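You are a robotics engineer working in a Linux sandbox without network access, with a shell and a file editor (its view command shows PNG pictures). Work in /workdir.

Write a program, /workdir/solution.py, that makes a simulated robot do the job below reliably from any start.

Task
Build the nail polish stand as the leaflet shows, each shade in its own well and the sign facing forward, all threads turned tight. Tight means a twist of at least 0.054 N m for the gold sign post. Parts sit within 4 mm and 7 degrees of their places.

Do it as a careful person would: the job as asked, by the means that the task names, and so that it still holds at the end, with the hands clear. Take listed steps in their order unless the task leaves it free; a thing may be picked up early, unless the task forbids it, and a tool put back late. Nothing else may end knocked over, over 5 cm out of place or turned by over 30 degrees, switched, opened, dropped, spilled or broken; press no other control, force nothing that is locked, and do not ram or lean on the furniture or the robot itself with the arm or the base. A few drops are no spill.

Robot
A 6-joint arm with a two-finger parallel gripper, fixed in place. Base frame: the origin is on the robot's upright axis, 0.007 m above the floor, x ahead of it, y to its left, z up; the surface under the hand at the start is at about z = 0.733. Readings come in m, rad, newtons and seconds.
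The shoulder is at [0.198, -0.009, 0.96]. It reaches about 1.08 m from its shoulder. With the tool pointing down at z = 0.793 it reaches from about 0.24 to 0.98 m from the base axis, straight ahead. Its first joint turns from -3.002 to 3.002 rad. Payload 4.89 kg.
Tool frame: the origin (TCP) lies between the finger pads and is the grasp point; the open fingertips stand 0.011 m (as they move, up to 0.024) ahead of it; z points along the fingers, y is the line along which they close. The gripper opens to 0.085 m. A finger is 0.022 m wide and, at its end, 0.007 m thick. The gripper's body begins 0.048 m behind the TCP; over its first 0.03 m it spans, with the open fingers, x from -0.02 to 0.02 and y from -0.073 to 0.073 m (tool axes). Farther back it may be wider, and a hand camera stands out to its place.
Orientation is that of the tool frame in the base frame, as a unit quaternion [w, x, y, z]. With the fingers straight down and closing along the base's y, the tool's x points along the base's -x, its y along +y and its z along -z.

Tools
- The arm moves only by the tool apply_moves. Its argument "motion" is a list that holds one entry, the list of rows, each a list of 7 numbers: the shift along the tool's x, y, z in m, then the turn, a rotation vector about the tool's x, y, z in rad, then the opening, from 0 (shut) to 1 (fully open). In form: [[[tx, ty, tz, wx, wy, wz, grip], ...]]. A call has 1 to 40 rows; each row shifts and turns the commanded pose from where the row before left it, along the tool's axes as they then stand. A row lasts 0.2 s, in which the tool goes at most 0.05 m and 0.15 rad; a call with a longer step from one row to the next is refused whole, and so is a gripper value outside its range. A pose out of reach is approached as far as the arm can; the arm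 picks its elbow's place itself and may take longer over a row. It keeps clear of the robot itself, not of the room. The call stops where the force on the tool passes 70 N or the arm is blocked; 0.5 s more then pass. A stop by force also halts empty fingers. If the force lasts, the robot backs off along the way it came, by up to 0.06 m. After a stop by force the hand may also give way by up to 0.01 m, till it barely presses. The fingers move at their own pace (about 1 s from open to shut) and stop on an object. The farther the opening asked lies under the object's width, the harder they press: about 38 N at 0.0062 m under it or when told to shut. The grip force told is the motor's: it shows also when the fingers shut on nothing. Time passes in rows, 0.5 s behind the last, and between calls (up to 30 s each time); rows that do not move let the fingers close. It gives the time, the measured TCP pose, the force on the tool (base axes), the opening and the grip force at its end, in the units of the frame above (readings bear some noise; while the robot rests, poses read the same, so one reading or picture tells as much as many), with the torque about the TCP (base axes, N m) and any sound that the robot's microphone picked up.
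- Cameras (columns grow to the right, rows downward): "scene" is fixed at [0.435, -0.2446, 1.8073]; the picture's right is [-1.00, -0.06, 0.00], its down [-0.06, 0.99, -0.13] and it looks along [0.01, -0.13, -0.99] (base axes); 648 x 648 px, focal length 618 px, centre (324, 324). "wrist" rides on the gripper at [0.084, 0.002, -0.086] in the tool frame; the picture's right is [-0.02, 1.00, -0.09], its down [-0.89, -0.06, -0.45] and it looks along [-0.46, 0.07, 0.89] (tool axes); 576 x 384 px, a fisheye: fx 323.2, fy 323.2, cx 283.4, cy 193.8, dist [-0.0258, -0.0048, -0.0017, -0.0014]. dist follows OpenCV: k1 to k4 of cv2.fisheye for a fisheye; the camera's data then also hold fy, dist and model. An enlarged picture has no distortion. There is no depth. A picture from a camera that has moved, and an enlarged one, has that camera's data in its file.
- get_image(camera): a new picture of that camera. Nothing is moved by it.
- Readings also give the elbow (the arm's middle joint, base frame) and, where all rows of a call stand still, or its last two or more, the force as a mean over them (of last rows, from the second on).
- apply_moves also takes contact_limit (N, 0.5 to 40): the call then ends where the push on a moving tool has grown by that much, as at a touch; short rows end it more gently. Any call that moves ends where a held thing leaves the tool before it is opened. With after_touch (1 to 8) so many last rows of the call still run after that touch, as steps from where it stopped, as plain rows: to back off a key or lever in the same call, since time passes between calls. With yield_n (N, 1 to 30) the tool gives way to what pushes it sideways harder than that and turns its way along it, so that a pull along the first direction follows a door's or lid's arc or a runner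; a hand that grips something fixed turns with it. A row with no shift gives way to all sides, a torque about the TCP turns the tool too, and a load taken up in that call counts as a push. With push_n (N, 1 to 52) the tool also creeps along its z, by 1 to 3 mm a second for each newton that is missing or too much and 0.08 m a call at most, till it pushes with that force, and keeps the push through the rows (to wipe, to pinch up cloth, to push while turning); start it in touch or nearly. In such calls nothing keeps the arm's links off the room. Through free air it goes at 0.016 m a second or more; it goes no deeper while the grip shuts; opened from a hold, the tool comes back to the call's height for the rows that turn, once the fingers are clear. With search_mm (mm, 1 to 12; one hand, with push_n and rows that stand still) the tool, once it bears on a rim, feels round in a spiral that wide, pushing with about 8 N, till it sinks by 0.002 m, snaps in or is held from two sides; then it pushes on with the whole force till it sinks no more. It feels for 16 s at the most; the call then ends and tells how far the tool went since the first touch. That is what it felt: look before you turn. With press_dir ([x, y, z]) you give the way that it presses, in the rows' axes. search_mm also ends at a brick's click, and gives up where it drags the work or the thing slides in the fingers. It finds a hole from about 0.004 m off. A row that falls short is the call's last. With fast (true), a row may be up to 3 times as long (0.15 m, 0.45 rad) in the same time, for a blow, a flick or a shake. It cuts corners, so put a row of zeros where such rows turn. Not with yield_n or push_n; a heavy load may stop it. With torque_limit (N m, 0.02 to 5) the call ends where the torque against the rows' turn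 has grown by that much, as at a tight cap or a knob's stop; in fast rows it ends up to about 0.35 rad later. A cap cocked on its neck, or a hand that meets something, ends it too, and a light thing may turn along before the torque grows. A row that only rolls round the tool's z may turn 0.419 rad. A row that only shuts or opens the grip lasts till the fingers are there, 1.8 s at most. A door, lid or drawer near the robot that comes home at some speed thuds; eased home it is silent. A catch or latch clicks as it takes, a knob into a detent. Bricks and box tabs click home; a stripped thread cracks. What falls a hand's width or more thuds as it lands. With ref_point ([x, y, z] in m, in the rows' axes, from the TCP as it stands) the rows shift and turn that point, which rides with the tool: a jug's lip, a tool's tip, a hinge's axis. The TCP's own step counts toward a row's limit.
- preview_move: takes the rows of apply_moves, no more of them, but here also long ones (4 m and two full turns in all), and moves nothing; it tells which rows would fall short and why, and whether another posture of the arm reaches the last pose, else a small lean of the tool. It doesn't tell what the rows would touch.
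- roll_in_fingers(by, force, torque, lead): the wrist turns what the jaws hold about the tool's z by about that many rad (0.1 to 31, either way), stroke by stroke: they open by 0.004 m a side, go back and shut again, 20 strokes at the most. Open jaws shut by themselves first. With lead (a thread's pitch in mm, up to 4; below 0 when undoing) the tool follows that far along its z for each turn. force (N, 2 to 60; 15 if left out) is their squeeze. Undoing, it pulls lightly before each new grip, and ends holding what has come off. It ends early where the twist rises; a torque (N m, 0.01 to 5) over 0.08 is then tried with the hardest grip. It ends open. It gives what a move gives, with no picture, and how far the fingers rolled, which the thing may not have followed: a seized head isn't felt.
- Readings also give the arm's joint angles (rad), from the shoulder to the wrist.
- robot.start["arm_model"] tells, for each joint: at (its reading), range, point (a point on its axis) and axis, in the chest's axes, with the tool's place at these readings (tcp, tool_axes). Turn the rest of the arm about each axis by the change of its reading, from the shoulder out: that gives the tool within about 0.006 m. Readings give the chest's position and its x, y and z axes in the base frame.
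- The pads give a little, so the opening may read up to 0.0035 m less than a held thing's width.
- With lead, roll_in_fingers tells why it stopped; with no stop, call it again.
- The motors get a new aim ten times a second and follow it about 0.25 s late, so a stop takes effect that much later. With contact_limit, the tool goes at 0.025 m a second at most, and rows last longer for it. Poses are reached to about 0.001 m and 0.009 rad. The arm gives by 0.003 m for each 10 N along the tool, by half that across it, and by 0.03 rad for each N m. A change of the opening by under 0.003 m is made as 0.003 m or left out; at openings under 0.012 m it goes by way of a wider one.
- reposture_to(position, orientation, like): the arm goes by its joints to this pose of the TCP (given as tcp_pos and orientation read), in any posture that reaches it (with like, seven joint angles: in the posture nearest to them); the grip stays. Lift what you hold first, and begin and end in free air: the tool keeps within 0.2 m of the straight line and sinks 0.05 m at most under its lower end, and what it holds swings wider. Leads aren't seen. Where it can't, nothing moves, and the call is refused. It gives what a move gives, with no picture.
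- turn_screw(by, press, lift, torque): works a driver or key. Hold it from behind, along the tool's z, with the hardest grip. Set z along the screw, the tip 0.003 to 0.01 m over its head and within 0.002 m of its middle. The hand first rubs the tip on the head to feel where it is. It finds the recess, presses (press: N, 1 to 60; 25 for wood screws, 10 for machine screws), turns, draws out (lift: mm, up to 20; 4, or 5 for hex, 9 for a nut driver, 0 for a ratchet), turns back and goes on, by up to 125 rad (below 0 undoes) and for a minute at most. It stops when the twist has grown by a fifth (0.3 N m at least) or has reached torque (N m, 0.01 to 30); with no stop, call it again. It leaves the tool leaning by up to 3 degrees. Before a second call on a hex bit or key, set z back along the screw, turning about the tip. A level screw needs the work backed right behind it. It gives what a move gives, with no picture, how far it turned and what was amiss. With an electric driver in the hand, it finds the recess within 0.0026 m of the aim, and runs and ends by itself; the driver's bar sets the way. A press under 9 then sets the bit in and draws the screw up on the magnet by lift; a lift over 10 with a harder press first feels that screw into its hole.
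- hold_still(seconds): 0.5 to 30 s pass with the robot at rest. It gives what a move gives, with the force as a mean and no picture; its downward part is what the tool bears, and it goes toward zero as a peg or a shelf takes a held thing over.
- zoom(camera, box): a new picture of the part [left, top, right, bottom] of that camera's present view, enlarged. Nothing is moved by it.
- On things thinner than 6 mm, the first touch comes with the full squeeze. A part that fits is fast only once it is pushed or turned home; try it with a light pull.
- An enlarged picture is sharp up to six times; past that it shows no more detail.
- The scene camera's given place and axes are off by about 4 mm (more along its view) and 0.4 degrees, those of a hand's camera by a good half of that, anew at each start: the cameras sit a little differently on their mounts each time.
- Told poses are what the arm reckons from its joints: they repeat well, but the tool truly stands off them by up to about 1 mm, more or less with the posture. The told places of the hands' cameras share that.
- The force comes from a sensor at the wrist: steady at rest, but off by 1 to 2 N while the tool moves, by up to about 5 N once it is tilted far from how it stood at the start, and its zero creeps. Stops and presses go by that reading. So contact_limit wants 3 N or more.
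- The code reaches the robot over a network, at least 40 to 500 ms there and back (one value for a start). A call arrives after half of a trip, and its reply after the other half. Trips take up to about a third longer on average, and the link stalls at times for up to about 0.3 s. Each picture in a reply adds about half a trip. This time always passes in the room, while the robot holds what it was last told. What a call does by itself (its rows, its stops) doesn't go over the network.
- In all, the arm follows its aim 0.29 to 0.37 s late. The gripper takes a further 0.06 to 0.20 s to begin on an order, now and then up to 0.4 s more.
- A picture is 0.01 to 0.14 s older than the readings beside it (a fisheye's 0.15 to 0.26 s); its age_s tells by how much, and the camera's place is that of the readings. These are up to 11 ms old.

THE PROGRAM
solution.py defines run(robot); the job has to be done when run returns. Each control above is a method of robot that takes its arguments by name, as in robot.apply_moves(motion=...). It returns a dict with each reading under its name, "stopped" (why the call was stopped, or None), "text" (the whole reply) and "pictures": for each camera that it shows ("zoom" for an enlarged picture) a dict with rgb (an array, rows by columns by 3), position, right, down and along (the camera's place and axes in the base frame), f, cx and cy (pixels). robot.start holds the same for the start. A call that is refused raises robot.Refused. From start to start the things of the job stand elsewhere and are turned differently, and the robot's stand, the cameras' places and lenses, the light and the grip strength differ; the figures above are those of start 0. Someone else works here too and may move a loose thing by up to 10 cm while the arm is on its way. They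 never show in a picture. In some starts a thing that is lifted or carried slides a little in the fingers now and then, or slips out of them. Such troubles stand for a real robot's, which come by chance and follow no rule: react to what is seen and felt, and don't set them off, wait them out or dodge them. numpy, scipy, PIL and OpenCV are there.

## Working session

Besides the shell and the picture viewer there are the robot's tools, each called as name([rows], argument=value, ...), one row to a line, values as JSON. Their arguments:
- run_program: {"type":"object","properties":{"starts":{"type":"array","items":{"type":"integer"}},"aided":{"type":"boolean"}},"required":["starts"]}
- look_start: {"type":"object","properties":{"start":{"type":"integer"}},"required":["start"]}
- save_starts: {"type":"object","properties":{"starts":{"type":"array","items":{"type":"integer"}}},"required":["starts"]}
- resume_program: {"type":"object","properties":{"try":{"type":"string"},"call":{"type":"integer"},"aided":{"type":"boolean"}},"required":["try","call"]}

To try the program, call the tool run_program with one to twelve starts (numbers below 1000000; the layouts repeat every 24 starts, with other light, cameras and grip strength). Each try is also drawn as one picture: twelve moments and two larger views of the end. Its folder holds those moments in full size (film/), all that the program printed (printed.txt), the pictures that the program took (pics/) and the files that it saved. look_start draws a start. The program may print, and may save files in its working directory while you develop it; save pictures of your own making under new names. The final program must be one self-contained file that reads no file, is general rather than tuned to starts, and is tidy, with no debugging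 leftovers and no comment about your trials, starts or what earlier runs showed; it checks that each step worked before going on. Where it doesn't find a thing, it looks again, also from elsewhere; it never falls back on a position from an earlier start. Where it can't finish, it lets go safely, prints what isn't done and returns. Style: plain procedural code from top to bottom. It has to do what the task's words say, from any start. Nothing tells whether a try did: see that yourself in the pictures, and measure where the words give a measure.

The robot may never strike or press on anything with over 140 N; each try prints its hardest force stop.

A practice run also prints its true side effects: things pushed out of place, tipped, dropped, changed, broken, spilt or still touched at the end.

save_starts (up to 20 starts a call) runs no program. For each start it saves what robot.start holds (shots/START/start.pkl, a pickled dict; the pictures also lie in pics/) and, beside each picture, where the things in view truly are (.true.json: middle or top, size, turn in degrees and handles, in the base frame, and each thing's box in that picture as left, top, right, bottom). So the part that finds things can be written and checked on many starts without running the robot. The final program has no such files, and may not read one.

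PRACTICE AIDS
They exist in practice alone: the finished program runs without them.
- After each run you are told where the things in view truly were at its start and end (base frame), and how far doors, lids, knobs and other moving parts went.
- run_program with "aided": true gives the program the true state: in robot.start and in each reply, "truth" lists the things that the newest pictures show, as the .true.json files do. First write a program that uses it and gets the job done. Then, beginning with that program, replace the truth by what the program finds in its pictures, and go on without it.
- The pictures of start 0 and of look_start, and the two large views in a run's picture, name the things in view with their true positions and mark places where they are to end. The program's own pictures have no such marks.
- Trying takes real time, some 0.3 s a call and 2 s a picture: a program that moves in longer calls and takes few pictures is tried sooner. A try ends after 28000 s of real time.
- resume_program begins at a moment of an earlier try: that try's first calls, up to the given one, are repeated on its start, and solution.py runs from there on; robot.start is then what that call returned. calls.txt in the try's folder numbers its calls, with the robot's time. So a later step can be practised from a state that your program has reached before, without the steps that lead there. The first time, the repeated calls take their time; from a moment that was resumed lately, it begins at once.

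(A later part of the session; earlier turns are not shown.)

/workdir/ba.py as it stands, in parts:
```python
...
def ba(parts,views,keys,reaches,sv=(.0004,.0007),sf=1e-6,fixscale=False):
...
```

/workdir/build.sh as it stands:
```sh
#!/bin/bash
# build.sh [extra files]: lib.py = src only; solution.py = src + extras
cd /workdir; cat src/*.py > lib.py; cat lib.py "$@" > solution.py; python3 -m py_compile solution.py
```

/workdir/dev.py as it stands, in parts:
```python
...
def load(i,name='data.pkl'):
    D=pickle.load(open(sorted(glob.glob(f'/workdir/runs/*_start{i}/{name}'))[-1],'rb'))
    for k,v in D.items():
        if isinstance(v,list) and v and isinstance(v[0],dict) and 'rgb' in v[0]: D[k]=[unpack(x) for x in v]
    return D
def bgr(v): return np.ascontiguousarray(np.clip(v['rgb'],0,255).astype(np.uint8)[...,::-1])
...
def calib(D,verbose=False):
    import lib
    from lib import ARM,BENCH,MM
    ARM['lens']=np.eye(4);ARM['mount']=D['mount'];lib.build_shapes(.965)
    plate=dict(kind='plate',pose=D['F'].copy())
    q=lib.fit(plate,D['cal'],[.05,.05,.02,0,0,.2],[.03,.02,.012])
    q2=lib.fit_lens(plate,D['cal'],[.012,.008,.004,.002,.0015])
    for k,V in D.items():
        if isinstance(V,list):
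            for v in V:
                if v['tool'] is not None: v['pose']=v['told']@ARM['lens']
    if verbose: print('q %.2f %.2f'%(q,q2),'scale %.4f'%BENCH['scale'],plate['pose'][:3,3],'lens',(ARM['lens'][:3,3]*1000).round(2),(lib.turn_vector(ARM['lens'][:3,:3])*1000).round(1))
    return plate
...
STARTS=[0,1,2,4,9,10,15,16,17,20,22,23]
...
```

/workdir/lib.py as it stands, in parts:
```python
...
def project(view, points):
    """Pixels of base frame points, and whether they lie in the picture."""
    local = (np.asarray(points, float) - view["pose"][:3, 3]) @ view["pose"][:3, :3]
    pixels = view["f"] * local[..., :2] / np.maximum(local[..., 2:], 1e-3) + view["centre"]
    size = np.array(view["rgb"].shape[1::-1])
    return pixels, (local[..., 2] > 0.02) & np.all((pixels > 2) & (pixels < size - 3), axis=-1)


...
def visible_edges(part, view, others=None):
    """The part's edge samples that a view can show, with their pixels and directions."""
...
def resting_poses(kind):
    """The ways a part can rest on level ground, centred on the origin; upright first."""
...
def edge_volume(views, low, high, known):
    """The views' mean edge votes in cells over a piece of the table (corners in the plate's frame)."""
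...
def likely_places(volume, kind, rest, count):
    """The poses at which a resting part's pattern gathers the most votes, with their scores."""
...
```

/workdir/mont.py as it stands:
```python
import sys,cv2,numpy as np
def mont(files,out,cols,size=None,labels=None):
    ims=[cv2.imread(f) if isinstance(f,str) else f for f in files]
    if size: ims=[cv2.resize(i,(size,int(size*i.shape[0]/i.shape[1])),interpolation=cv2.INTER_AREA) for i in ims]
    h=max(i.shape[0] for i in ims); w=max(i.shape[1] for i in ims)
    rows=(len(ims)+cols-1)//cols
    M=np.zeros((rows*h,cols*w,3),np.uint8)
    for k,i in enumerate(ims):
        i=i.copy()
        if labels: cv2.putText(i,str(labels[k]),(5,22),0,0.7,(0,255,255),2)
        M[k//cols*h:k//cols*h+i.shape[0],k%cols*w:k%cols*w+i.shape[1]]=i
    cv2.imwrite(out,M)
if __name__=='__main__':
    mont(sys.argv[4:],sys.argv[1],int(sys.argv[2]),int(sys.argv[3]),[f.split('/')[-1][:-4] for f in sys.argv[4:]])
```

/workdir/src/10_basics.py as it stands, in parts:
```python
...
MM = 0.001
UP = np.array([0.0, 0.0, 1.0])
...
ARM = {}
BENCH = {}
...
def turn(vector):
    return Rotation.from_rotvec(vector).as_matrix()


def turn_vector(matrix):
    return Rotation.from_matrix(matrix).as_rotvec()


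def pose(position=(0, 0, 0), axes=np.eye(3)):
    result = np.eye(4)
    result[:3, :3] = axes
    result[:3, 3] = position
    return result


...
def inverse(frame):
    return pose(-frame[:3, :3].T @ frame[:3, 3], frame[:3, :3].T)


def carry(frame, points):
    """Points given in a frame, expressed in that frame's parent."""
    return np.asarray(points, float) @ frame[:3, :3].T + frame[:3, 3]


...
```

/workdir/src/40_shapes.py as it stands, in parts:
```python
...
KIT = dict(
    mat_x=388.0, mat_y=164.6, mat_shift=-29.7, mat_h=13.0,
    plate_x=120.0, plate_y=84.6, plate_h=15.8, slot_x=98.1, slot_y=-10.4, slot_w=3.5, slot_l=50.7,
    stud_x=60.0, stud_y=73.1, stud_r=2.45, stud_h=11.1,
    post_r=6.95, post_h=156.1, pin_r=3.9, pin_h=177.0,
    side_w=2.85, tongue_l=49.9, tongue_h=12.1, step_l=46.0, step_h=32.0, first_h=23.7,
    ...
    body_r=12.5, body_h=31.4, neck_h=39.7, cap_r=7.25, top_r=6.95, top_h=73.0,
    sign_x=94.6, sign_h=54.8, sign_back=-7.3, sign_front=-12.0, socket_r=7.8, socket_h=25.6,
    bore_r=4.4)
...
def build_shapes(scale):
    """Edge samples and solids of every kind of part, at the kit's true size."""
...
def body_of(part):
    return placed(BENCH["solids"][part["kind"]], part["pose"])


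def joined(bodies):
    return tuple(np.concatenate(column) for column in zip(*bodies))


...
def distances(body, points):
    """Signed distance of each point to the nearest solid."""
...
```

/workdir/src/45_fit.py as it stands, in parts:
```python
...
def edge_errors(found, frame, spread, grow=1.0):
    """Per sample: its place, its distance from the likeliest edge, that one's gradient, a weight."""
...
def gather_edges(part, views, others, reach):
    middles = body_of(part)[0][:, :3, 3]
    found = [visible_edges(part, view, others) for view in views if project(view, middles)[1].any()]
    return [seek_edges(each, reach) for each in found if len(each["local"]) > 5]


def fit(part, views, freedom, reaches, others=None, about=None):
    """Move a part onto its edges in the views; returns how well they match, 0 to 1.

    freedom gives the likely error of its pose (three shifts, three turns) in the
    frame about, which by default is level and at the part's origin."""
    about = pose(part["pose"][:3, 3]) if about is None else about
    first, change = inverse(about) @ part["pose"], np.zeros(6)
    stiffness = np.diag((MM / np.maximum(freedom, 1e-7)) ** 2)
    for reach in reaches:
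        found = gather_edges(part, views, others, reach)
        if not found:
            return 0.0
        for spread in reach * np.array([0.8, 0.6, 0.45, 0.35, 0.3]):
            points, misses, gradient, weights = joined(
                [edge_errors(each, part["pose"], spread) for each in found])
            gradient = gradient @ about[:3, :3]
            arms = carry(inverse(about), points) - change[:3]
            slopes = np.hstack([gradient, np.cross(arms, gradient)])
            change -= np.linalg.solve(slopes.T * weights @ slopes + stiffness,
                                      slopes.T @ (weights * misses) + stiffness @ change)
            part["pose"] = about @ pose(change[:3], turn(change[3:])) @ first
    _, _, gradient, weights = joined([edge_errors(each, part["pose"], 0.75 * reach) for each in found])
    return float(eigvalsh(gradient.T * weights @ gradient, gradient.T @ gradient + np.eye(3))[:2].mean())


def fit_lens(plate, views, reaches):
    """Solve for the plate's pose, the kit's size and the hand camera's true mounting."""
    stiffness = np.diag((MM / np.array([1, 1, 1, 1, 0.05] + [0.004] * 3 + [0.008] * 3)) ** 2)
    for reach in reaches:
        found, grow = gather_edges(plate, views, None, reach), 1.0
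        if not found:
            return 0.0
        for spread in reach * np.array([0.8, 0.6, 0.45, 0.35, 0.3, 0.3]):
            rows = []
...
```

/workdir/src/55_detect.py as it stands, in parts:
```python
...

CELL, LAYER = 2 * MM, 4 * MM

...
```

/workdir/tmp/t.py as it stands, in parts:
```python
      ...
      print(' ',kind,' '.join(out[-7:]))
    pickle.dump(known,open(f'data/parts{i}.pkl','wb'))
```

View /workdir/tmp/a.png

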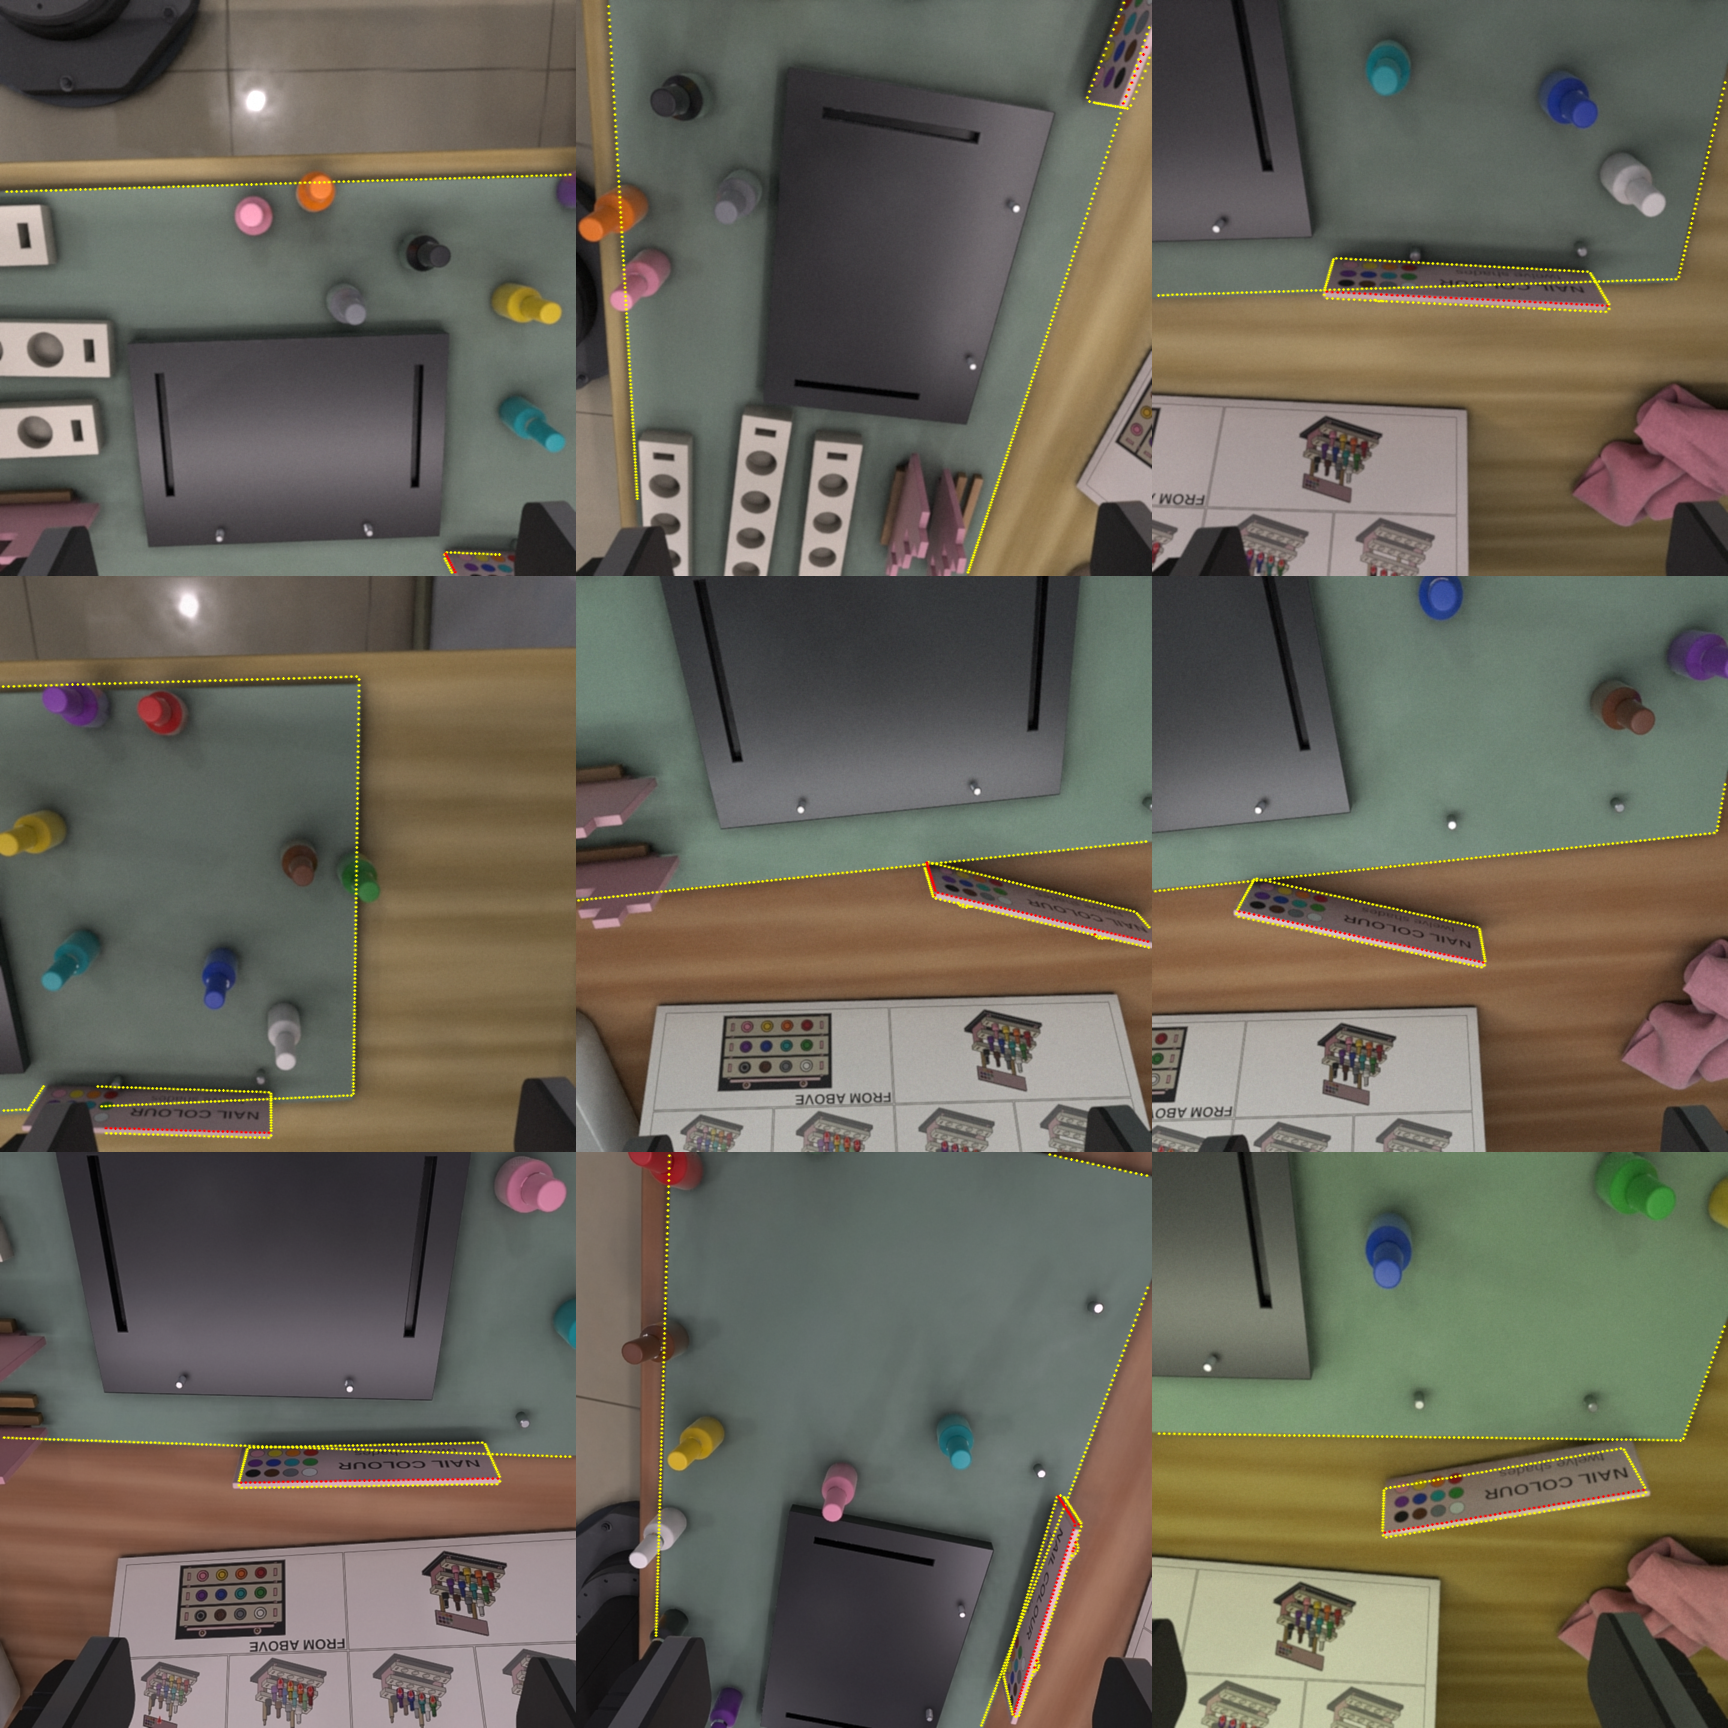

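```bash
cd /workdir && python3 - <<'E'
p='/workdir/src/45_fit.py';s=open(p).read()
a=s.index('def fit_lens')
s=s[:a]+'''def fit_lens(parts, views, reaches):
    """Solve for the kit's size and the hand camera's true mounting along with the parts' places."""
    likely = [0.05] + [0.004] * 3 + [0.008] * 3 + [0.01, 0.01, 0.01, 0.1] * len(parts)
    stiffness = np.diag((MM / np.array(likely)) ** 2)
    for reach in reaches:
        found, grow = [gather_edges(part, views, bodies(parts, part), reach) for part in parts], 1.0
        for spread in reach * np.array([0.8, 0.6, 0.45, 0.35, 0.3]):
            known = np.r_[BENCH["scale"] * grow - 1, ARM["lens"][:3, 3],
                          turn_vector(ARM["lens"][:3, :3]), np.zeros(4 * len(parts))]
            matrix, pull = stiffness.copy(), stiffness @ known
            for index, part in enumerate(parts):
                columns = np.r_[0:7, 7 + 4 * index:11 + 4 * index]
                for each in found[index]:
                    points, misses, gradient, weights = edge_errors(each, part["pose"], spread, grow)
                    arms, camera = points - part["pose"][:3, 3], each["view"]["pose"]
                    local = gradient @ camera[:3, :3]
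                    slopes = np.column_stack([(arms * gradient).sum(axis=1), -local,
                                              -np.cross(carry(inverse(camera), points), local),
                                              gradient, np.cross(arms, gradient)[:, 2]])
                    matrix[np.ix_(columns, columns)] += slopes.T * weights @ slopes
                    pull[columns] += slopes.T @ (weights * misses)
            step = -np.linalg.solve(matrix, pull)
            grow *= 1 + step[0]
            ARM["lens"] = ARM["lens"] @ pose(step[1:4], turn(step[4:7]))
            for part, move in zip(parts, step[7:].reshape(-1, 4)):
                part["pose"] = pose(part["pose"][:3, 3] + move[:3], turn(UP * move[3]) @ part["pose"][:3, :3])
            for view in views:
                view["pose"] = view["told"] @ ARM["lens"]
        build_shapes(BENCH["scale"] * grow)
'''
open(p,'w').write(s)
p='/workdir/src/40_shapes.py';s=open(p).read()
s=s.replace('''def joined(bodies):
    return tuple(np.concatenate(column) for column in zip(*bodies))
''','''def joined(tables):
    return tuple(np.concatenate(column) for column in zip(*tables))


def bodies(parts, but=None):
    """The solids of all these parts but one."""
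    return joined([body_of(part) for part in parts if part is not but]) or None
''')
open(p,'w').write(s)
p='/workdir/dev.py';s=open(p).read()
s=s.replace("q2=lib.fit_lens(plate,D['cal'],[.012,.008,.004,.002,.0015])","q2=0;lib.fit_lens([plate],D['cal'],[.012,.008,.004,.002,.0015])")
open(p,'w').write(s)
E
./build.sh; cat > tmp/t2.py <<'E'
import sys;sys.path.insert(0,'/workdir')
from ba import *
K0=dict(KIT)
for i in STARTS:
    KIT.update(K0)
    D=load(i);plate=calib(D);V=D['survey']+D['cal'];known=pickle.load(open(f'data/parts{i}.pkl','rb'));s0=BENCH['scale']
    P=[p for p in known if p['kind']!='mat']
    t=time.time();fit_lens(P,V,[.005,.003,.002]);t=time.time()-t
    print(i,'%.1fs scale %.4f -> %.4f'%(t,s0,BENCH['scale']),(ARM['lens'][:3,3]*1000).round(1),'z',[round((p['pose'][2,3]-known[0]['pose'][2,3])*1000/BENCH['scale'],1) for p in P[1:]].__repr__().replace('np.float64(','').replace(')',''))
    pickle.dump((known,ARM['lens'],BENCH['scale']),open(f'data/cal{i}.pkl','wb'))
    keys=['mat_x','mat_y','mat_shift','sign_x','sign_h','post_h','top_h','rail_x','plate_x']
    for p in known:
        if p['kind']=='sign': fit(p,V,[.01,.01,.01,0,0,.1],[.012,.008,.004])
    ba(known,V,keys,[.008,.005,.003,.002],fixscale=True)
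    M=inverse(known[0]['pose'])@known[1]['pose']
    print('   ',{k:round(float(KIT[k]),1) for k in keys},M[:3,3]*1000,turn_vector(M[:3,:3])[2])
E
time python3 tmp/t2.py | grep -v 'med res'
```

```text
0 1.9s scale 0.9696 -> 0.9774 [ 0.   1.  -6.5] z [-16.0, -15.7, -15.6, -16.2, -16.1, -16.1, -14.9, -16.3, -16.0, -28.4, -15.2, -15.4, -16.3, -16.2, -17.7, -15.9, -16.0, -16.2, -16.1, -28.7]
    {'mat_x': 391.4, 'mat_y': 165.2, 'mat_shift': -29.7, 'sign_x': 95.0, 'sign_h': 53.7, 'post_h': 156.2, 'top_h': 73.1, 'rail_x': 112.1, 'plate_x': 120.0} [ 0.8702  0.032  -1.7204] 0.0001009355169440434
1 1.9s scale 0.9426 -> 0.9472 [ 1.3  0.8 -1.6] z [-15.6, -15.7, -15.6, -15.0, -16.8, -16.0, -28.4, -15.4, -16.5, -29.2, -17.0, -18.3, -16.5, -16.3, -16.1, -15.5, -15.4, -15.8, -15.8, -35.0]
    {'mat_x': 389.7, 'mat_y': 164.7, 'mat_shift': -29.7, 'sign_x': 93.5, 'sign_h': 57.2, 'post_h': 156.0, 'top_h': 72.9, 'rail_x': 112.1, 'plate_x': 119.9} [-0.4162 -0.0504 -1.0594] -0.00013643362358418642
2 2.2s scale 0.9506 -> 0.9523 [ 1.9 -1.   2.6] z [-15.6, -15.5, -28.4, -15.3, -15.5, -15.8, -16.2, -16.0, -16.3, -16.1, -16.0, -15.4, -16.0, -15.8, -17.3, -15.6, -15.4, -15.7, -15.7, -15.2]
    {'mat_x': 389.9, 'mat_y': 164.7, 'mat_shift': -29.7, 'sign_x': 94.8, 'sign_h': 54.6, 'post_h': 156.3, 'top_h': 73.0, 'rail_x': 112.1, 'plate_x': 119.9} [-0.4768  0.0596 -0.8822] -3.077335451604177e-05
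4 1.9s scale 0.9968 -> 0.9969 [ 2.7 -1.1  1.2] z [-15.6, -15.7, -15.5, -15.7, -16.7, -16.2, -16.1, -15.7, -15.3, -15.2, -16.3, -16.5, -15.4, -16.5, -18.5, -15.6, -15.5, -16.2, -16.1, -24.6]
    {'mat_x': 390.3, 'mat_y': 165.0, 'mat_shift': -29.7, 'sign_x': 94.0, 'sign_h': 56.5, 'post_h': 156.1, 'top_h': 73.2, 'rail_x': 112.1, 'plate_x': 119.9} [ 0.0568 -0.1177 -1.3383] 0.0004044907730852534
9 2.0s scale 0.9974 -> 0.9950 [ 2.2  0.7 -4. ] z [-15.8, -15.6, -16.0, -15.3, -16.0, -15.2, -16.2, -16.1, -15.9, -15.7, -16.4, -16.2, -15.8, -15.3, -16.9, -16.0, -16.0, -16.1, -16.2, -28.3]
    {'mat_x': 389.5, 'mat_y': 165.2, 'mat_shift': -29.7, 'sign_x': 94.8, 'sign_h': 53.9, 'post_h': 156.2, 'top_h': 72.8, 'rail_x': 112.2, 'plate_x': 120.0} [-1.1628  0.0809 -1.5549] 0.00034125035395510657
10 1.9s scale 0.9975 -> 0.9929 [3.9 0.7 2. ] z [-15.4, -15.6, -15.3, -15.0, -16.3, -16.4, -16.2, -16.5, -15.9, -15.9, -14.9, -15.8, -15.2, -15.1, -31.6, -15.6, -15.7, -15.7, -15.9, -14.9]
    {'mat_x': 390.4, 'mat_y': 164.9, 'mat_shift': -29.7, 'sign_x': 94.9, 'sign_h': 54.5, 'post_h': 156.3, 'top_h': 72.9, 'rail_x': 112.1, 'plate_x': 119.9} [-0.0769  0.1062 -1.2278] 0.0037958569093613764
15 2.0s scale 0.9308 -> 0.9326 [ 3.8 -1.  -4. ] z [-15.8, -15.9, -22.1, -15.7, -29.0, -16.4, -16.3, -16.0, -15.8, -16.5, -29.5, -16.6, -16.6, -15.5, -29.3, -16.0, -16.0, -16.0, -16.1, -27.8]
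    {'mat_x': 390.5, 'mat_y': 165.0, 'mat_shift': -29.7, 'sign_x': 94.7, 'sign_h': 54.5, 'post_h': 156.4, 'top_h': 72.9, 'rail_x': 112.0, 'plate_x': 120.0} [ 0.1108  0.0267 -1.6284] 0.00016900844554537894
16 2.1s scale 0.9944 -> 0.9951 [-0.8 -1.9  1.8] z [-16.2, -16.0, -16.3, -15.8, -15.8, -16.1, -15.6, -15.5, -15.4, -16.0, -15.4, -15.9, -15.0, -16.0, -16.3, -16.3, -16.2, -16.4, -16.3, -14.0]
    {'mat_x': 387.6, 'mat_y': 164.7, 'mat_shift': -29.7, 'sign_x': 94.7, 'sign_h': 53.7, 'post_h': 156.1, 'top_h': 73.1, 'rail_x': 112.1, 'plate_x': 119.9} [ 1.6065  0.0584 -1.0683] -0.0002429982497235138
17 2.2s scale 0.9839 -> 0.9823 [ 1.  -1.2  1.8] z [-16.2, -15.8, -15.8, -16.1, -15.8, -15.9, -16.1, -16.0, -15.7, -16.4, -16.3, -16.2, -16.1, -16.6, -17.0, -15.3, -15.4, -15.9, -15.8, -16.3]
    {'mat_x': 390.4, 'mat_y': 165.0, 'mat_shift': -29.7, 'sign_x': 94.9, 'sign_h': 55.9, 'post_h': 156.2, 'top_h': 73.1, 'rail_x': 112.1, 'plate_x': 119.9} [ 0.0707  0.1745 -1.3586] -6.633543562403006e-05
20 2.0s scale 0.9791 -> 0.9701 [0.2 0.2 4.1] z [-16.1, -15.8, -16.0, -16.2, -16.4, -16.0, -15.8, -15.8, -15.8, -15.5, -15.7, -16.1, -16.5, -16.1, -16.7, -15.9, -16.1, -16.0, -16.0, -15.1]
    {'mat_x': 390.6, 'mat_y': 165.0, 'mat_shift': -29.7, 'sign_x': 94.8, 'sign_h': 54.9, 'post_h': 156.5, 'top_h': 73.1, 'rail_x': 112.1, 'plate_x': 119.9} [-0.0038  0.0906 -1.6934] -0.0002694651957715189
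22 2.4s scale 0.9703 -> 0.9737 [ 1.7  2.4 -4.8] z [-15.9, -15.9, -15.9, -16.2, -15.6, -28.7, -16.0, -16.5, -15.6, -15.4, -16.2, -16.3, -16.3, -16.4, -28.5, -16.0, -16.0, -16.1, -16.3, -14.9]
    {'mat_x': 386.2, 'mat_y': 165.2, 'mat_shift': -29.7, 'sign_x': 94.8, 'sign_h': 54.7, 'post_h': 156.1, 'top_h': 72.9, 'rail_x': 112.1, 'plate_x': 119.9} [-4.2172  0.1919 -1.8454] -0.0006300909402697304
23 2.3s scale 0.9510 -> 0.9504 [ 2.9  1.7 -3.9] z [-15.7, -15.9, -16.3, -15.6, -15.6, -15.8, -16.1, -16.3, -15.8, -28.7, -15.6, -15.9, -28.3, -15.8, -16.4, -16.4, -16.4, -16.4, -16.4, -9.7]
    {'mat_x': 390.6, 'mat_y': 165.1, 'mat_shift': -29.7, 'sign_x': 94.8, 'sign_h': 53.5, 'post_h': 156.3, 'top_h': 73.1, 'rail_x': 112.1, 'plate_x': 119.9} [-0.2508 -0.1022 -1.4321] -0.00010791940586419485
real	1m38.045s
user	1m37.944s
sys	0m0.233s
```

```bash
cd /workdir && sed -i 's/mat_x=388.0, mat_y=164.6, mat_shift=-29.7, mat_h=13.0/mat_x=390.3, mat_y=165.0, mat_shift=-29.7, mat_h=12.7/; s/sign_x=94.6/sign_x=94.8/; s/post_h=156.1/post_h=156.2/' src/40_shapes.py && ./build.sh && cat > tmp/t2.py <<'E'
import sys;sys.path.insert(0,'/workdir')
from ba import *
def variants(p,V,oth):
    found=gather_edges(p,V,oth,.003);out=[]
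    if not found: return [0]*6
    for c0,sp,reg in ((.05,.0022,1),(.025,.0022,1),(.025,.0015,1),(.025,.0015,5),(.015,.0015,5),(.025,.001,5)):
        F=[]
        for e in found:
            w=np.minimum(e['worth'],.9999);c2=w/(1-w)*.05**2;F.append(dict(e,worth=c2/(c2+c0**2)))
        _,_,g,w=joined([edge_errors(e,p['pose'],sp) for e in F])
        out.append(eigvalsh(g.T*w@g,g.T@g+reg*np.eye(3))[:2].mean())
    return out
R=[]
for i in STARTS:
    D=load(i);plate=calib(D);V=D['survey']+D['cal'];known,ARM['lens'],s=pickle.load(open(f'data/cal{i}.pkl','rb'));build_shapes(s)
    for v in V: v['pose']=v['told']@ARM['lens']
    plate=known[0];BENCH['mat']=plate['pose'];known=[plate,dict(kind='mat',pose=plate['pose'])]
    for kind,n in (('rail',3),('post',2),('side',2),('bottle',12),('sign',1)):
      vol=edge_volume(V,(-.55,-.33),(.55,.3),known);C=[];oth=bodies(known)
      for ir,rest in enumerate(resting_poses(kind)[:2 if kind in('sign','bottle') else 1]):
        for s,F in likely_places(vol,kind,rest,n+5):
            p=dict(kind=kind,pose=F);q=fit(p,V,[.01,.01,.003,0,0,.1],[.008,.004,.003],oth)
            C.append((variants(p,V,oth),s,ir,p))
      got=[];sc=[]
      for q,s,ir,p in sorted(C,key=lambda c:-c[0][3]):
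            if not got or (distances(bodies(got),carry(p['pose'],BENCH['edges'][kind][:,0]))<.002).mean()<.15: got.append(p);sc.append([s]+q)
      known+=got[:n];sc+=[[0]*7]
      R.append((i,kind,sc[n-1],sc[n]))
    pickle.dump((known,ARM['lens'],BENCH['scale']),open(f'data/cal{i}.pkl','wb'))
for kind in ('rail','post','side','bottle','sign'):
    A=np.array([r[2] for r in R if r[1]==kind]);B=np.array([r[3] for r in R if r[1]==kind])
    print(kind,'true min',A.min(0).round(2),'mean',A.mean(0).round(2));print('   false max',B.max(0).round(2),'mean',B.mean(0).round(2))
    if kind in('sign','bottle'): print(A[:,4].round(2),B[:,4].round(2))
E
time python3 tmp/t2.py
```

```text
rail true min [0.33 0.65 0.68 0.56 0.55 0.56 0.43] mean [0.4  0.85 0.87 0.81 0.8  0.8  0.73]
   false max [0 0 0 0 0 0 0] mean [0. 0. 0. 0. 0. 0. 0.]
post true min [0.15 0.66 0.76 0.71 0.64 0.67 0.57] mean [0.18 0.77 0.85 0.81 0.72 0.74 0.67]
   false max [0.13 0.34 0.43 0.34 0.29 0.34 0.22] mean [0.11 0.27 0.36 0.29 0.24 0.28 0.18]
side true min [0.13 0.5  0.6  0.49 0.48 0.53 0.37] mean [0.18 0.69 0.78 0.72 0.7  0.73 0.63]
   false max [0.15 0.45 0.51 0.4  0.38 0.41 0.28] mean [0.12 0.35 0.42 0.34 0.31 0.35 0.24]
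bottle true min [0.16 0.47 0.62 0.55 0.49 0.54 0.41] mean [0.19 0.58 0.7  0.62 0.56 0.6  0.47]
   false max [0.14 0.46 0.56 0.47 0.44 0.47 0.35] mean [0.12 0.39 0.48 0.39 0.35 0.39 0.27]
[0.49 0.54 0.52 0.51 0.53 0.55 0.68 0.58 0.56 0.57 0.57 0.61] [0.31 0.25 0.36 0.28 0.38 0.33 0.38 0.34 0.44 0.35 0.39 0.36]
sign true min [0.16 0.33 0.49 0.4  0.37 0.41 0.28] mean [0.23 0.66 0.77 0.7  0.67 0.71 0.6 ]
   false max [0.2  0.41 0.55 0.47 0.44 0.5  0.35] mean [0.17 0.33 0.46 0.38 0.34 0.4  0.26]
[0.7  0.38 0.8  0.37 0.79 0.7  0.78 0.73 0.66 0.87 0.79 0.51] [0.33 0.37 0.38 0.33 0.35 0.37 0.39 0.44 0.25 0.28 0.36 0.29]
real	5m21.210s
user	6m37.529s
sys	0m15.864s
```

```bash
cd /workdir && cat >> dev.py <<'E'
def loadcal(i):
    import lib
    D=load(i);known,lib.ARM['lens'],s=pickle.load(open(f'/workdir/data/cal{i}.pkl','rb'));lib.build_shapes(s);lib.ARM['mount']=D['mount']
    for k in ('survey','cal','leaf'):
        for v in D[k]: v['pose']=v['told']@lib.ARM['lens']
    lib.BENCH['mat']=known[0]['pose'];return D,known
def crops(part,V,n=4,side=400,parts=None,pad=20):
    import lib
    out=[];pts=lib.carry(part['pose'],lib.BENCH['edges'][part['kind']][:,0])
    for v in sorted(V,key=lambda v:-lib.project(v,pts)[1].mean())[:n]:
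        px,ok=lib.project(v,pts)
        if not ok.any(): out.append(np.zeros((side,side,3),np.uint8));continue
        lo,hi=px[ok].min(0),px[ok].max(0);h=(hi-lo).max()/2+pad;c=(lo+hi)/2;z=side/2/h
        im=cv2.warpAffine(bgr(v),np.array([[z,0,side/2-z*c[0]],[0,z,side/2-z*c[1]]]),(side,side),flags=cv2.INTER_CUBIC)
        for p in parts or [part]:
            e=lib.visible_edges(p,v)
            for q,o in zip(e['pixels'],e['outline']): cv2.circle(im,tuple(int(a*16) for a in (q-c)*z+side/2),12,(0,255,255) if o else (0,0,255),-1,cv2.LINE_AA,4)
        out.append(im)
    return out
E
cat > tmp/t2.py <<'E'
import sys;sys.path.insert(0,'/workdir')
from ba import *
ims=[]
for i in (1,4,23):
    D,known=loadcal(i);ims+=crops(known[-1],D['survey']+D['cal'],3,500,pad=40)
mont(ims,'tmp/a.png',3)
E
python3 tmp/t2.py
```

```text
(no output)
```

View /workdir/tmp/a.png

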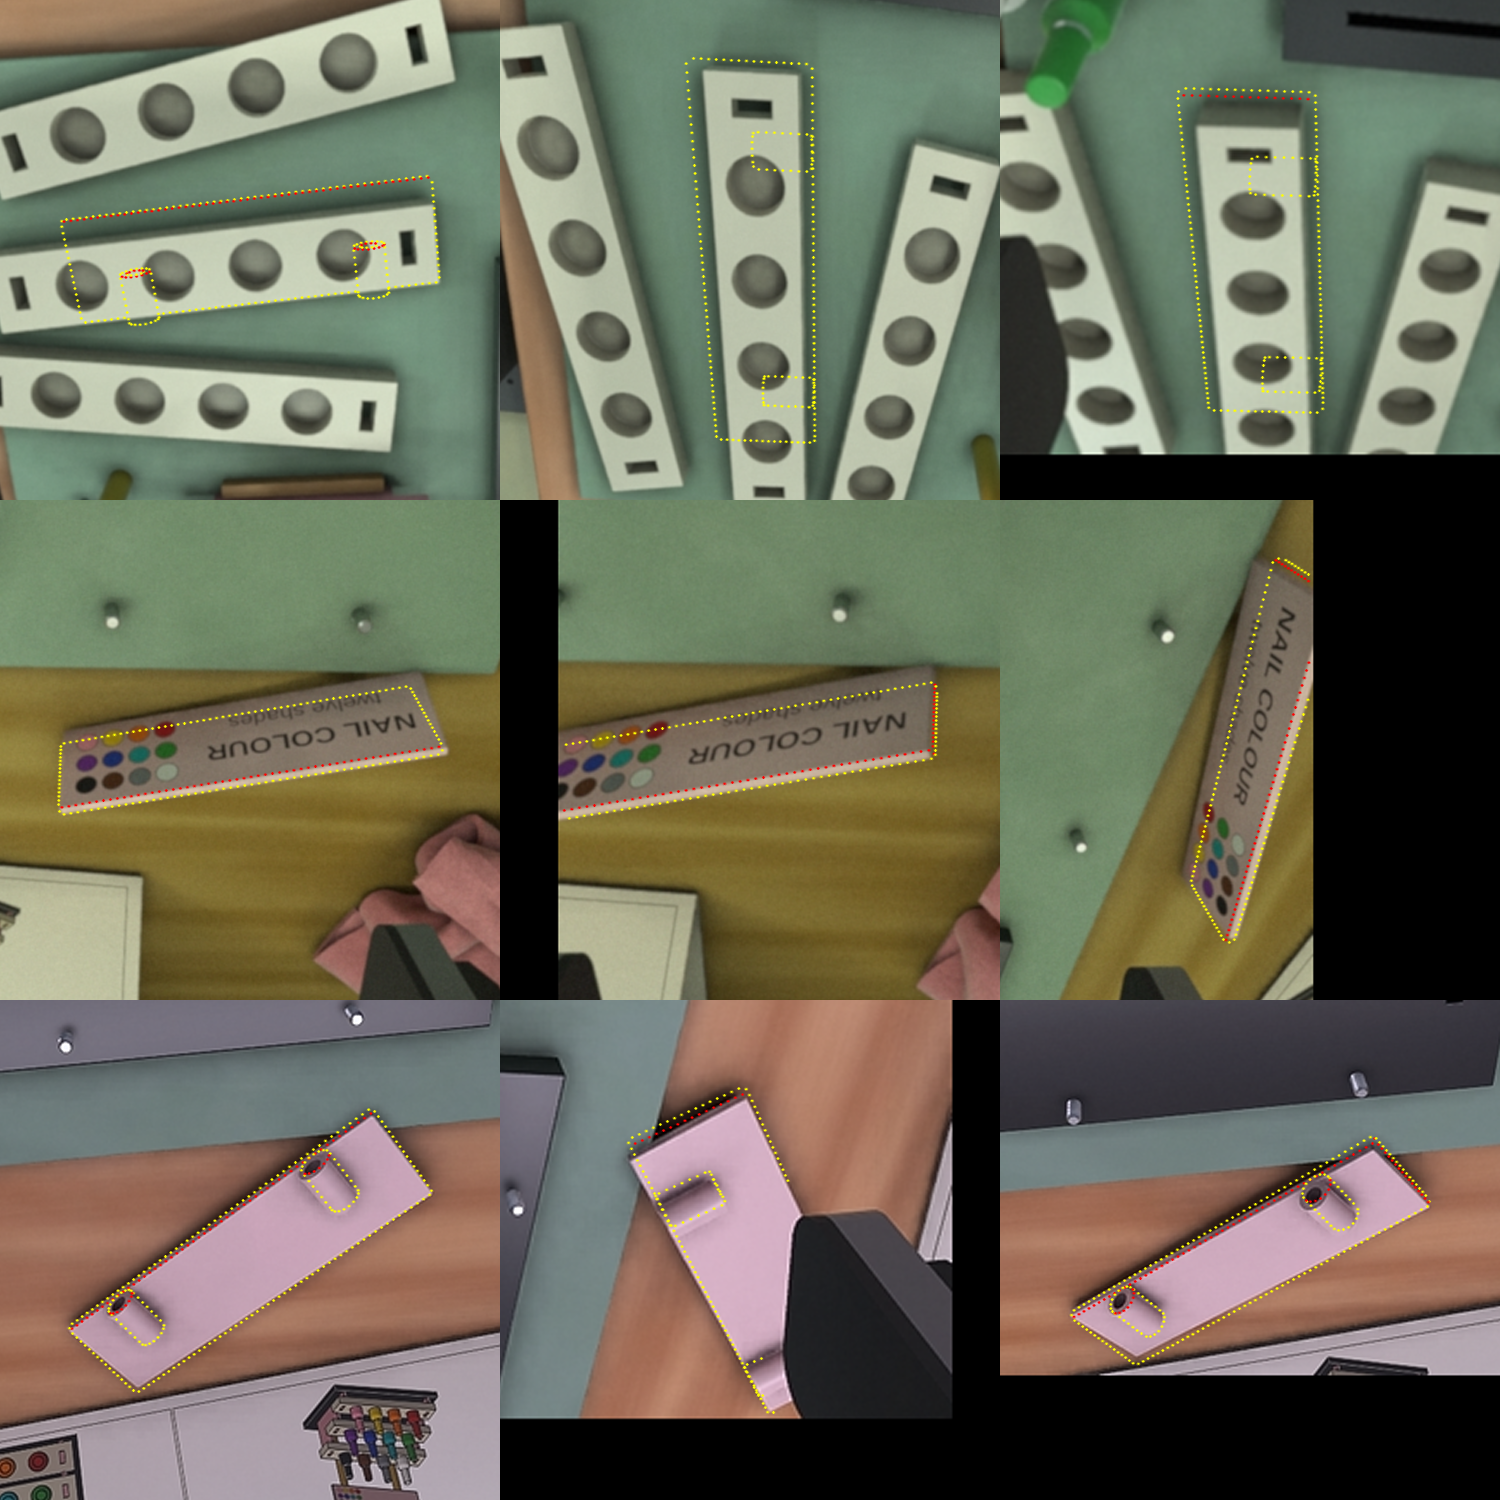

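```bash
cd /workdir && python3 - <<'E'
p='/workdir/src/45_fit.py';s=open(p).read()
a=s.index('    _, _, gradient, weights = joined([edge_errors(each, part["pose"], 0.75');b=s.index('def fit_lens')
s=s[:a]+'''    return match(found, part["pose"])


def settle(part, views, others, slack=0.008):
    """Fit a loose part, letting it lean only where the pictures clearly say so."""
    middle = pose(middle_of(part))
    leaning = dict(part)
    part["match"] = fit(part, views, [0.01, 0.01, 0.002, 0, 0, 0.1], [slack, 0.004, 0.0025], others, middle)
    if part["match"] < 0.8:
        leaning["match"] = fit(leaning, views, [0.01] * 3 + [0.1] * 3,
                               [0.014, 0.01, 0.006, 0.004, 0.0025], others, middle)
        if leaning["match"] > part["match"] + 0.08:
            part.update(leaning)
    return part["match"]


'''+s[b:]
s=s.replace('''def fit(part, views''','''def match(found, frame):
    """The share of samples that lie on a picture edge, in the directions where it is least."""
    faint = [dict(each, worth=each["worth"] / (0.09 + 0.91 * each["worth"])) for each in found]
    _, _, gradient, weights = joined([edge_errors(each, frame, 1.5 * MM) for each in faint])
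    return float(eigvalsh(gradient.T * weights @ gradient, gradient.T @ gradient + 4 * np.eye(3))[:2].mean())


def fit(part, views''')
open(p,'w').write(s)
p='/workdir/src/40_shapes.py';s=open(p).read()
s=s.replace('''def joined(tables)''','''def outline_of(part):
    """Points all over a part's edges."""
    edges = BENCH["edges"][part["kind"]]
    return carry(part["pose"], edges[::len(edges) // 400 * 2 + 1, 0])


def middle_of(part):
    points = BENCH["edges"][part["kind"]][:, 0]
    return carry(part["pose"], (points.min(axis=0) + points.max(axis=0)) / 2)


def joined(tables)''')
open(p,'w').write(s)
E
cat >> src/55_detect.py <<'E'


def clashes(part, parts):
    """Whether a part would share its room with any of these."""
    lattice = np.indices((5, 5, 5)).reshape(3, -1).T * 0.32 - 0.64
    frames, halves, _ = body_of(part)
    inner = np.concatenate([carry(frame, lattice * half) for frame, half in zip(frames, halves)])
    return (distances(bodies(parts), inner) < 0).mean() > 0.1


def best_apart(candidates, known, count):
    """The best matching candidates that have room beside each other and the known parts."""
    chosen = []
    for part in sorted(candidates, key=lambda part: -part["match"]):
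        if len(chosen) < count and part["match"] > 0.3 and not clashes(part, known + chosen):
            chosen.append(part)
    return chosen


def spot(kind, count, views, low, high, known):
    """The likeliest parts of a kind that the views show in a piece of the table, and two spares."""
    volume, candidates = edge_volume(views, low, high, known), []
    for rest in resting_poses(kind):
        for _, frame in likely_places(volume, kind, rest, (count if rest[2, 2] > 0.9 else 1) + 4):
            candidates.append(dict(kind=kind, pose=frame))
            settle(candidates[-1], views, bodies(known))
        chosen = best_apart(candidates, known, count + 2)
        if sum(part["match"] > SURE for part in chosen) >= count:
            break
    return chosen
E
sed -i 's/^CELL, LAYER = 2 \* MM, 4 \* MM/CELL, LAYER = 2 * MM, 4 * MM\nSURE = 0.6/' src/55_detect.py
./build.sh; cat > tmp/t2.py <<'E'
import sys;sys.path.insert(0,'/workdir')
from ba import *
ims=[]
for i in map(int,sys.argv[1:]):
    D,known=loadcal(i);V=D['survey']+D['cal'];known=known[:2];print(i)
    for kind,n in (('rail',3),('post',2),('side',2),('bottle',12),('sign',1)):
        t=time.time();P=spot(kind,n,V,(-.55,-.33),(.55,.27),known);known+=P[:n]
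        print('  ',kind,'%.0fs'%(time.time()-t),' '.join(('| ' if k==n else '')+'%.2f(%d,%d,t%d)'%(p['match'],*(carry(inverse(BENCH['mat']),middle_of(p))[:2]*1000),np.degrees(np.arccos(min(1,p['pose'][2,2])))) for k,p in enumerate(P) if k>n-4 or p['pose'][2,2]<.999))
    pickle.dump((known,ARM['lens'],BENCH['scale']),open(f'data/cal{i}.pkl','wb'))
E
export OMP_NUM_THREADS=1 OPENBLAS_NUM_THREADS=1; (python3 tmp/t2.py 0 1 2 4 9 10 > tmp/o1 & python3 tmp/t2.py 15 16 17 20 22 23 > tmp/o2; wait); cat tmp/o1 tmp/o2
```

```text
0
   rail 6s 0.86(259,-36,t0) 0.81(234,-155,t0) 0.80(244,-97,t0)
   post 4s 0.81(335,59,t0) 0.79(321,117,t0)
   side 6s 0.78(240,28,t0) 0.74(228,76,t0) | 0.35(50,244,t0) 0.33(110,240,t0)
   bottle 6s 0.64(-400,-26,t0) 0.64(-376,59,t0) 0.56(-213,-161,t0)
   sign 8s 0.75(-82,189,t0)
1
   rail 6s 0.86(249,-84,t0) 0.86(270,-17,t0) 0.84(243,-163,t0)
   post 4s 0.82(311,33,t0) 0.78(342,92,t0)
   side 7s 0.78(213,45,t0) 0.76(211,78,t0) | 0.31(138,268,t0)
   bottle 6s 0.61(-217,-197,t0) 0.60(-125,-146,t0) 0.57(-433,14,t90) | 0.38(-256,95,t0)
   sign 6s 0.83(-209,161,t11) | 0.33(386,275,t0)
2
   rail 6s 0.93(251,-71,t0) 0.92(258,-139,t0) 0.81(265,189,t0)
   post 4s 0.84(343,62,t0) 0.80(345,117,t0) | 0.31(12,-242,t6)
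   side 6s 0.81(214,46,t0) 0.78(214,100,t0) | 0.37(71,262,t0) 0.34(-4,264,t0)
   bottle 6s 0.71(-360,32,t0) 0.71(-339,-96,t0) 0.59(-254,-25,t0) | 0.32(194,-266,t0) 0.32(134,266,t0)
   sign 7s 0.84(-111,130,t0) | 0.40(376,269,t0)
4
   rail 6s 0.86(273,-155,t0) 0.84(248,-89,t0) 0.84(262,-10,t0)
   post 4s 0.73(337,27,t0) 0.70(352,79,t0) | 0.38(-360,-183,t0) 0.31(-205,-162,t0)
   side 6s 0.78(224,48,t0) 0.75(230,82,t0) | 0.43(226,42,t0) 0.32(133,250,t0)
   bottle 6s 0.65(-250,-184,t0) 0.65(-117,-169,t0) 0.56(94,-148,t0)
   sign 6s 0.75(-259,170,t10) | 0.33(375,254,t0)
9
   rail 6s 0.89(261,-157,t0) 0.84(268,-97,t0) 0.82(381,121,t0)
   post 5s 0.79(331,52,t0) 0.75(324,96,t0)
   side 6s 0.76(224,48,t0) 0.75(224,105,t0) | 0.38(224,41,t0) 0.37(-140,177,t0)
   bottle 7s 0.67(-231,-183,t0) 0.65(-175,-179,t0) 0.59(50,-158,t0) | 0.31(-32,-128,t89)
   sign 7s 0.82(-113,179,t0)
10
   rail 6s 0.86(260,-17,t0) 0.86(279,-162,t0) 0.82(244,-84,t0)
   post 4s 0.76(333,43,t0) 0.74(364,100,t0) | 0.34(20,-166,t0) 0.31(18,-217,t3)
   side 6s 0.74(223,48,t0) 0.70(236,85,t0) | 0.37(225,40,t0) 0.33(99,225,t0)
   bottle 6s 0.63(-343,-81,t0) 0.61(-384,-69,t0) 0.61(-41,-109,t0) | 0.42(120,249,t12) 0.35(185,234,t19)
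   sign 8s 0.75(-222,123,t0)
15
   rail 6s 0.92(244,-147,t0) 0.91(427,116,t4) 0.91(236,-85,t0)
   post 4s 0.81(309,55,t0) 0.80(316,111,t0) | 0.30(-385,-156,t0)
   side 6s 0.81(210,45,t0) 0.80(210,98,t0) | 0.44(-176,173,t0) 0.39(231,34,t0)
   bottle 5s 0.73(-116,-199,t0) 0.72(-386,-163,t0) 0.72(-348,-7,t0)
   sign 7s 0.81(-176,181,t0) | 0.35(397,263,t11)
16
   rail 6s 0.87(257,-164,t0) 0.87(273,-76,t0) 0.84(247,-2,t0)
   post 4s 0.84(369,50,t0) 0.79(369,85,t0)
   side 6s 0.81(224,48,t0) 0.73(224,105,t0) | 0.38(209,263,t0) 0.37(-10,241,t0)
   bottle 5s 0.68(-353,-176,t0) 0.68(-267,-170,t0) 0.65(-287,-123,t0)
   sign 6s 0.76(-267,113,t0) | 0.42(383,241,t0)
17
   rail 6s 0.89(247,-11,t0) 0.89(245,-177,t0) 0.87(274,-97,t0)
   post 4s 0.81(359,27,t0) 0.77(359,83,t0) | 0.31(181,-165,t5)
   side 6s 0.80(228,62,t0) 0.75(221,103,t0) | 0.36(41,258,t0) 0.34(81,239,t0)
   bottle 6s 0.71(-225,-74,t0) 0.63(33,-163,t0) 0.62(-308,-94,t0) | 0.36(167,243,t11) 0.35(103,265,t0)
   sign 10s 0.68(-47,173,t89) | 0.31(398,246,t7)
20
   rail 6s 0.84(266,-156,t0) 0.84(265,-11,t0) 0.77(254,-85,t0)
   post 5s 0.80(359,107,t0) 0.77(327,38,t0)
   side 7s 0.78(218,46,t0) 0.73(218,102,t0) | 0.38(-229,86,t0)
   bottle 5s 0.73(10,-147,t0) 0.69(-343,-98,t0) 0.63(-220,-176,t0) | 0.40(-182,164,t4)
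   sign 6s 0.90(-208,110,t0)
22
   rail 6s 0.92(275,-10,t0) 0.92(272,-83,t0) 0.89(270,-145,t0)
   post 4s 0.78(365,43,t0) 0.69(365,112,t0)
   side 6s 0.76(219,46,t0) 0.75(235,119,t0) | 0.34(54,242,t0) 0.34(-197,216,t0)
   bottle 5s 0.66(-367,-99,t0) 0.65(-394,-160,t0) 0.61(-392,13,t0) | 0.48(-170,260,t0) 0.31(135,272,t11)
   sign 8s 0.84(-71,135,t0)
23
   rail 6s 0.86(249,-150,t0) 0.85(276,-91,t0) 0.83(266,-15,t0)
   post 4s 0.82(323,97,t0) 0.81(312,47,t0) | 0.32(-177,277,t11)
   side 6s 0.81(214,46,t0) 0.77(214,100,t0) | 0.35(237,34,t0) 0.34(213,94,t0)
   bottle 5s 0.72(-269,-49,t0) 0.70(-239,-199,t0) 0.67(23,-166,t0) | 0.30(339,-95,t6)
   sign 10s 0.79(-10,192,t93) | 0.34(382,266,t0)
```

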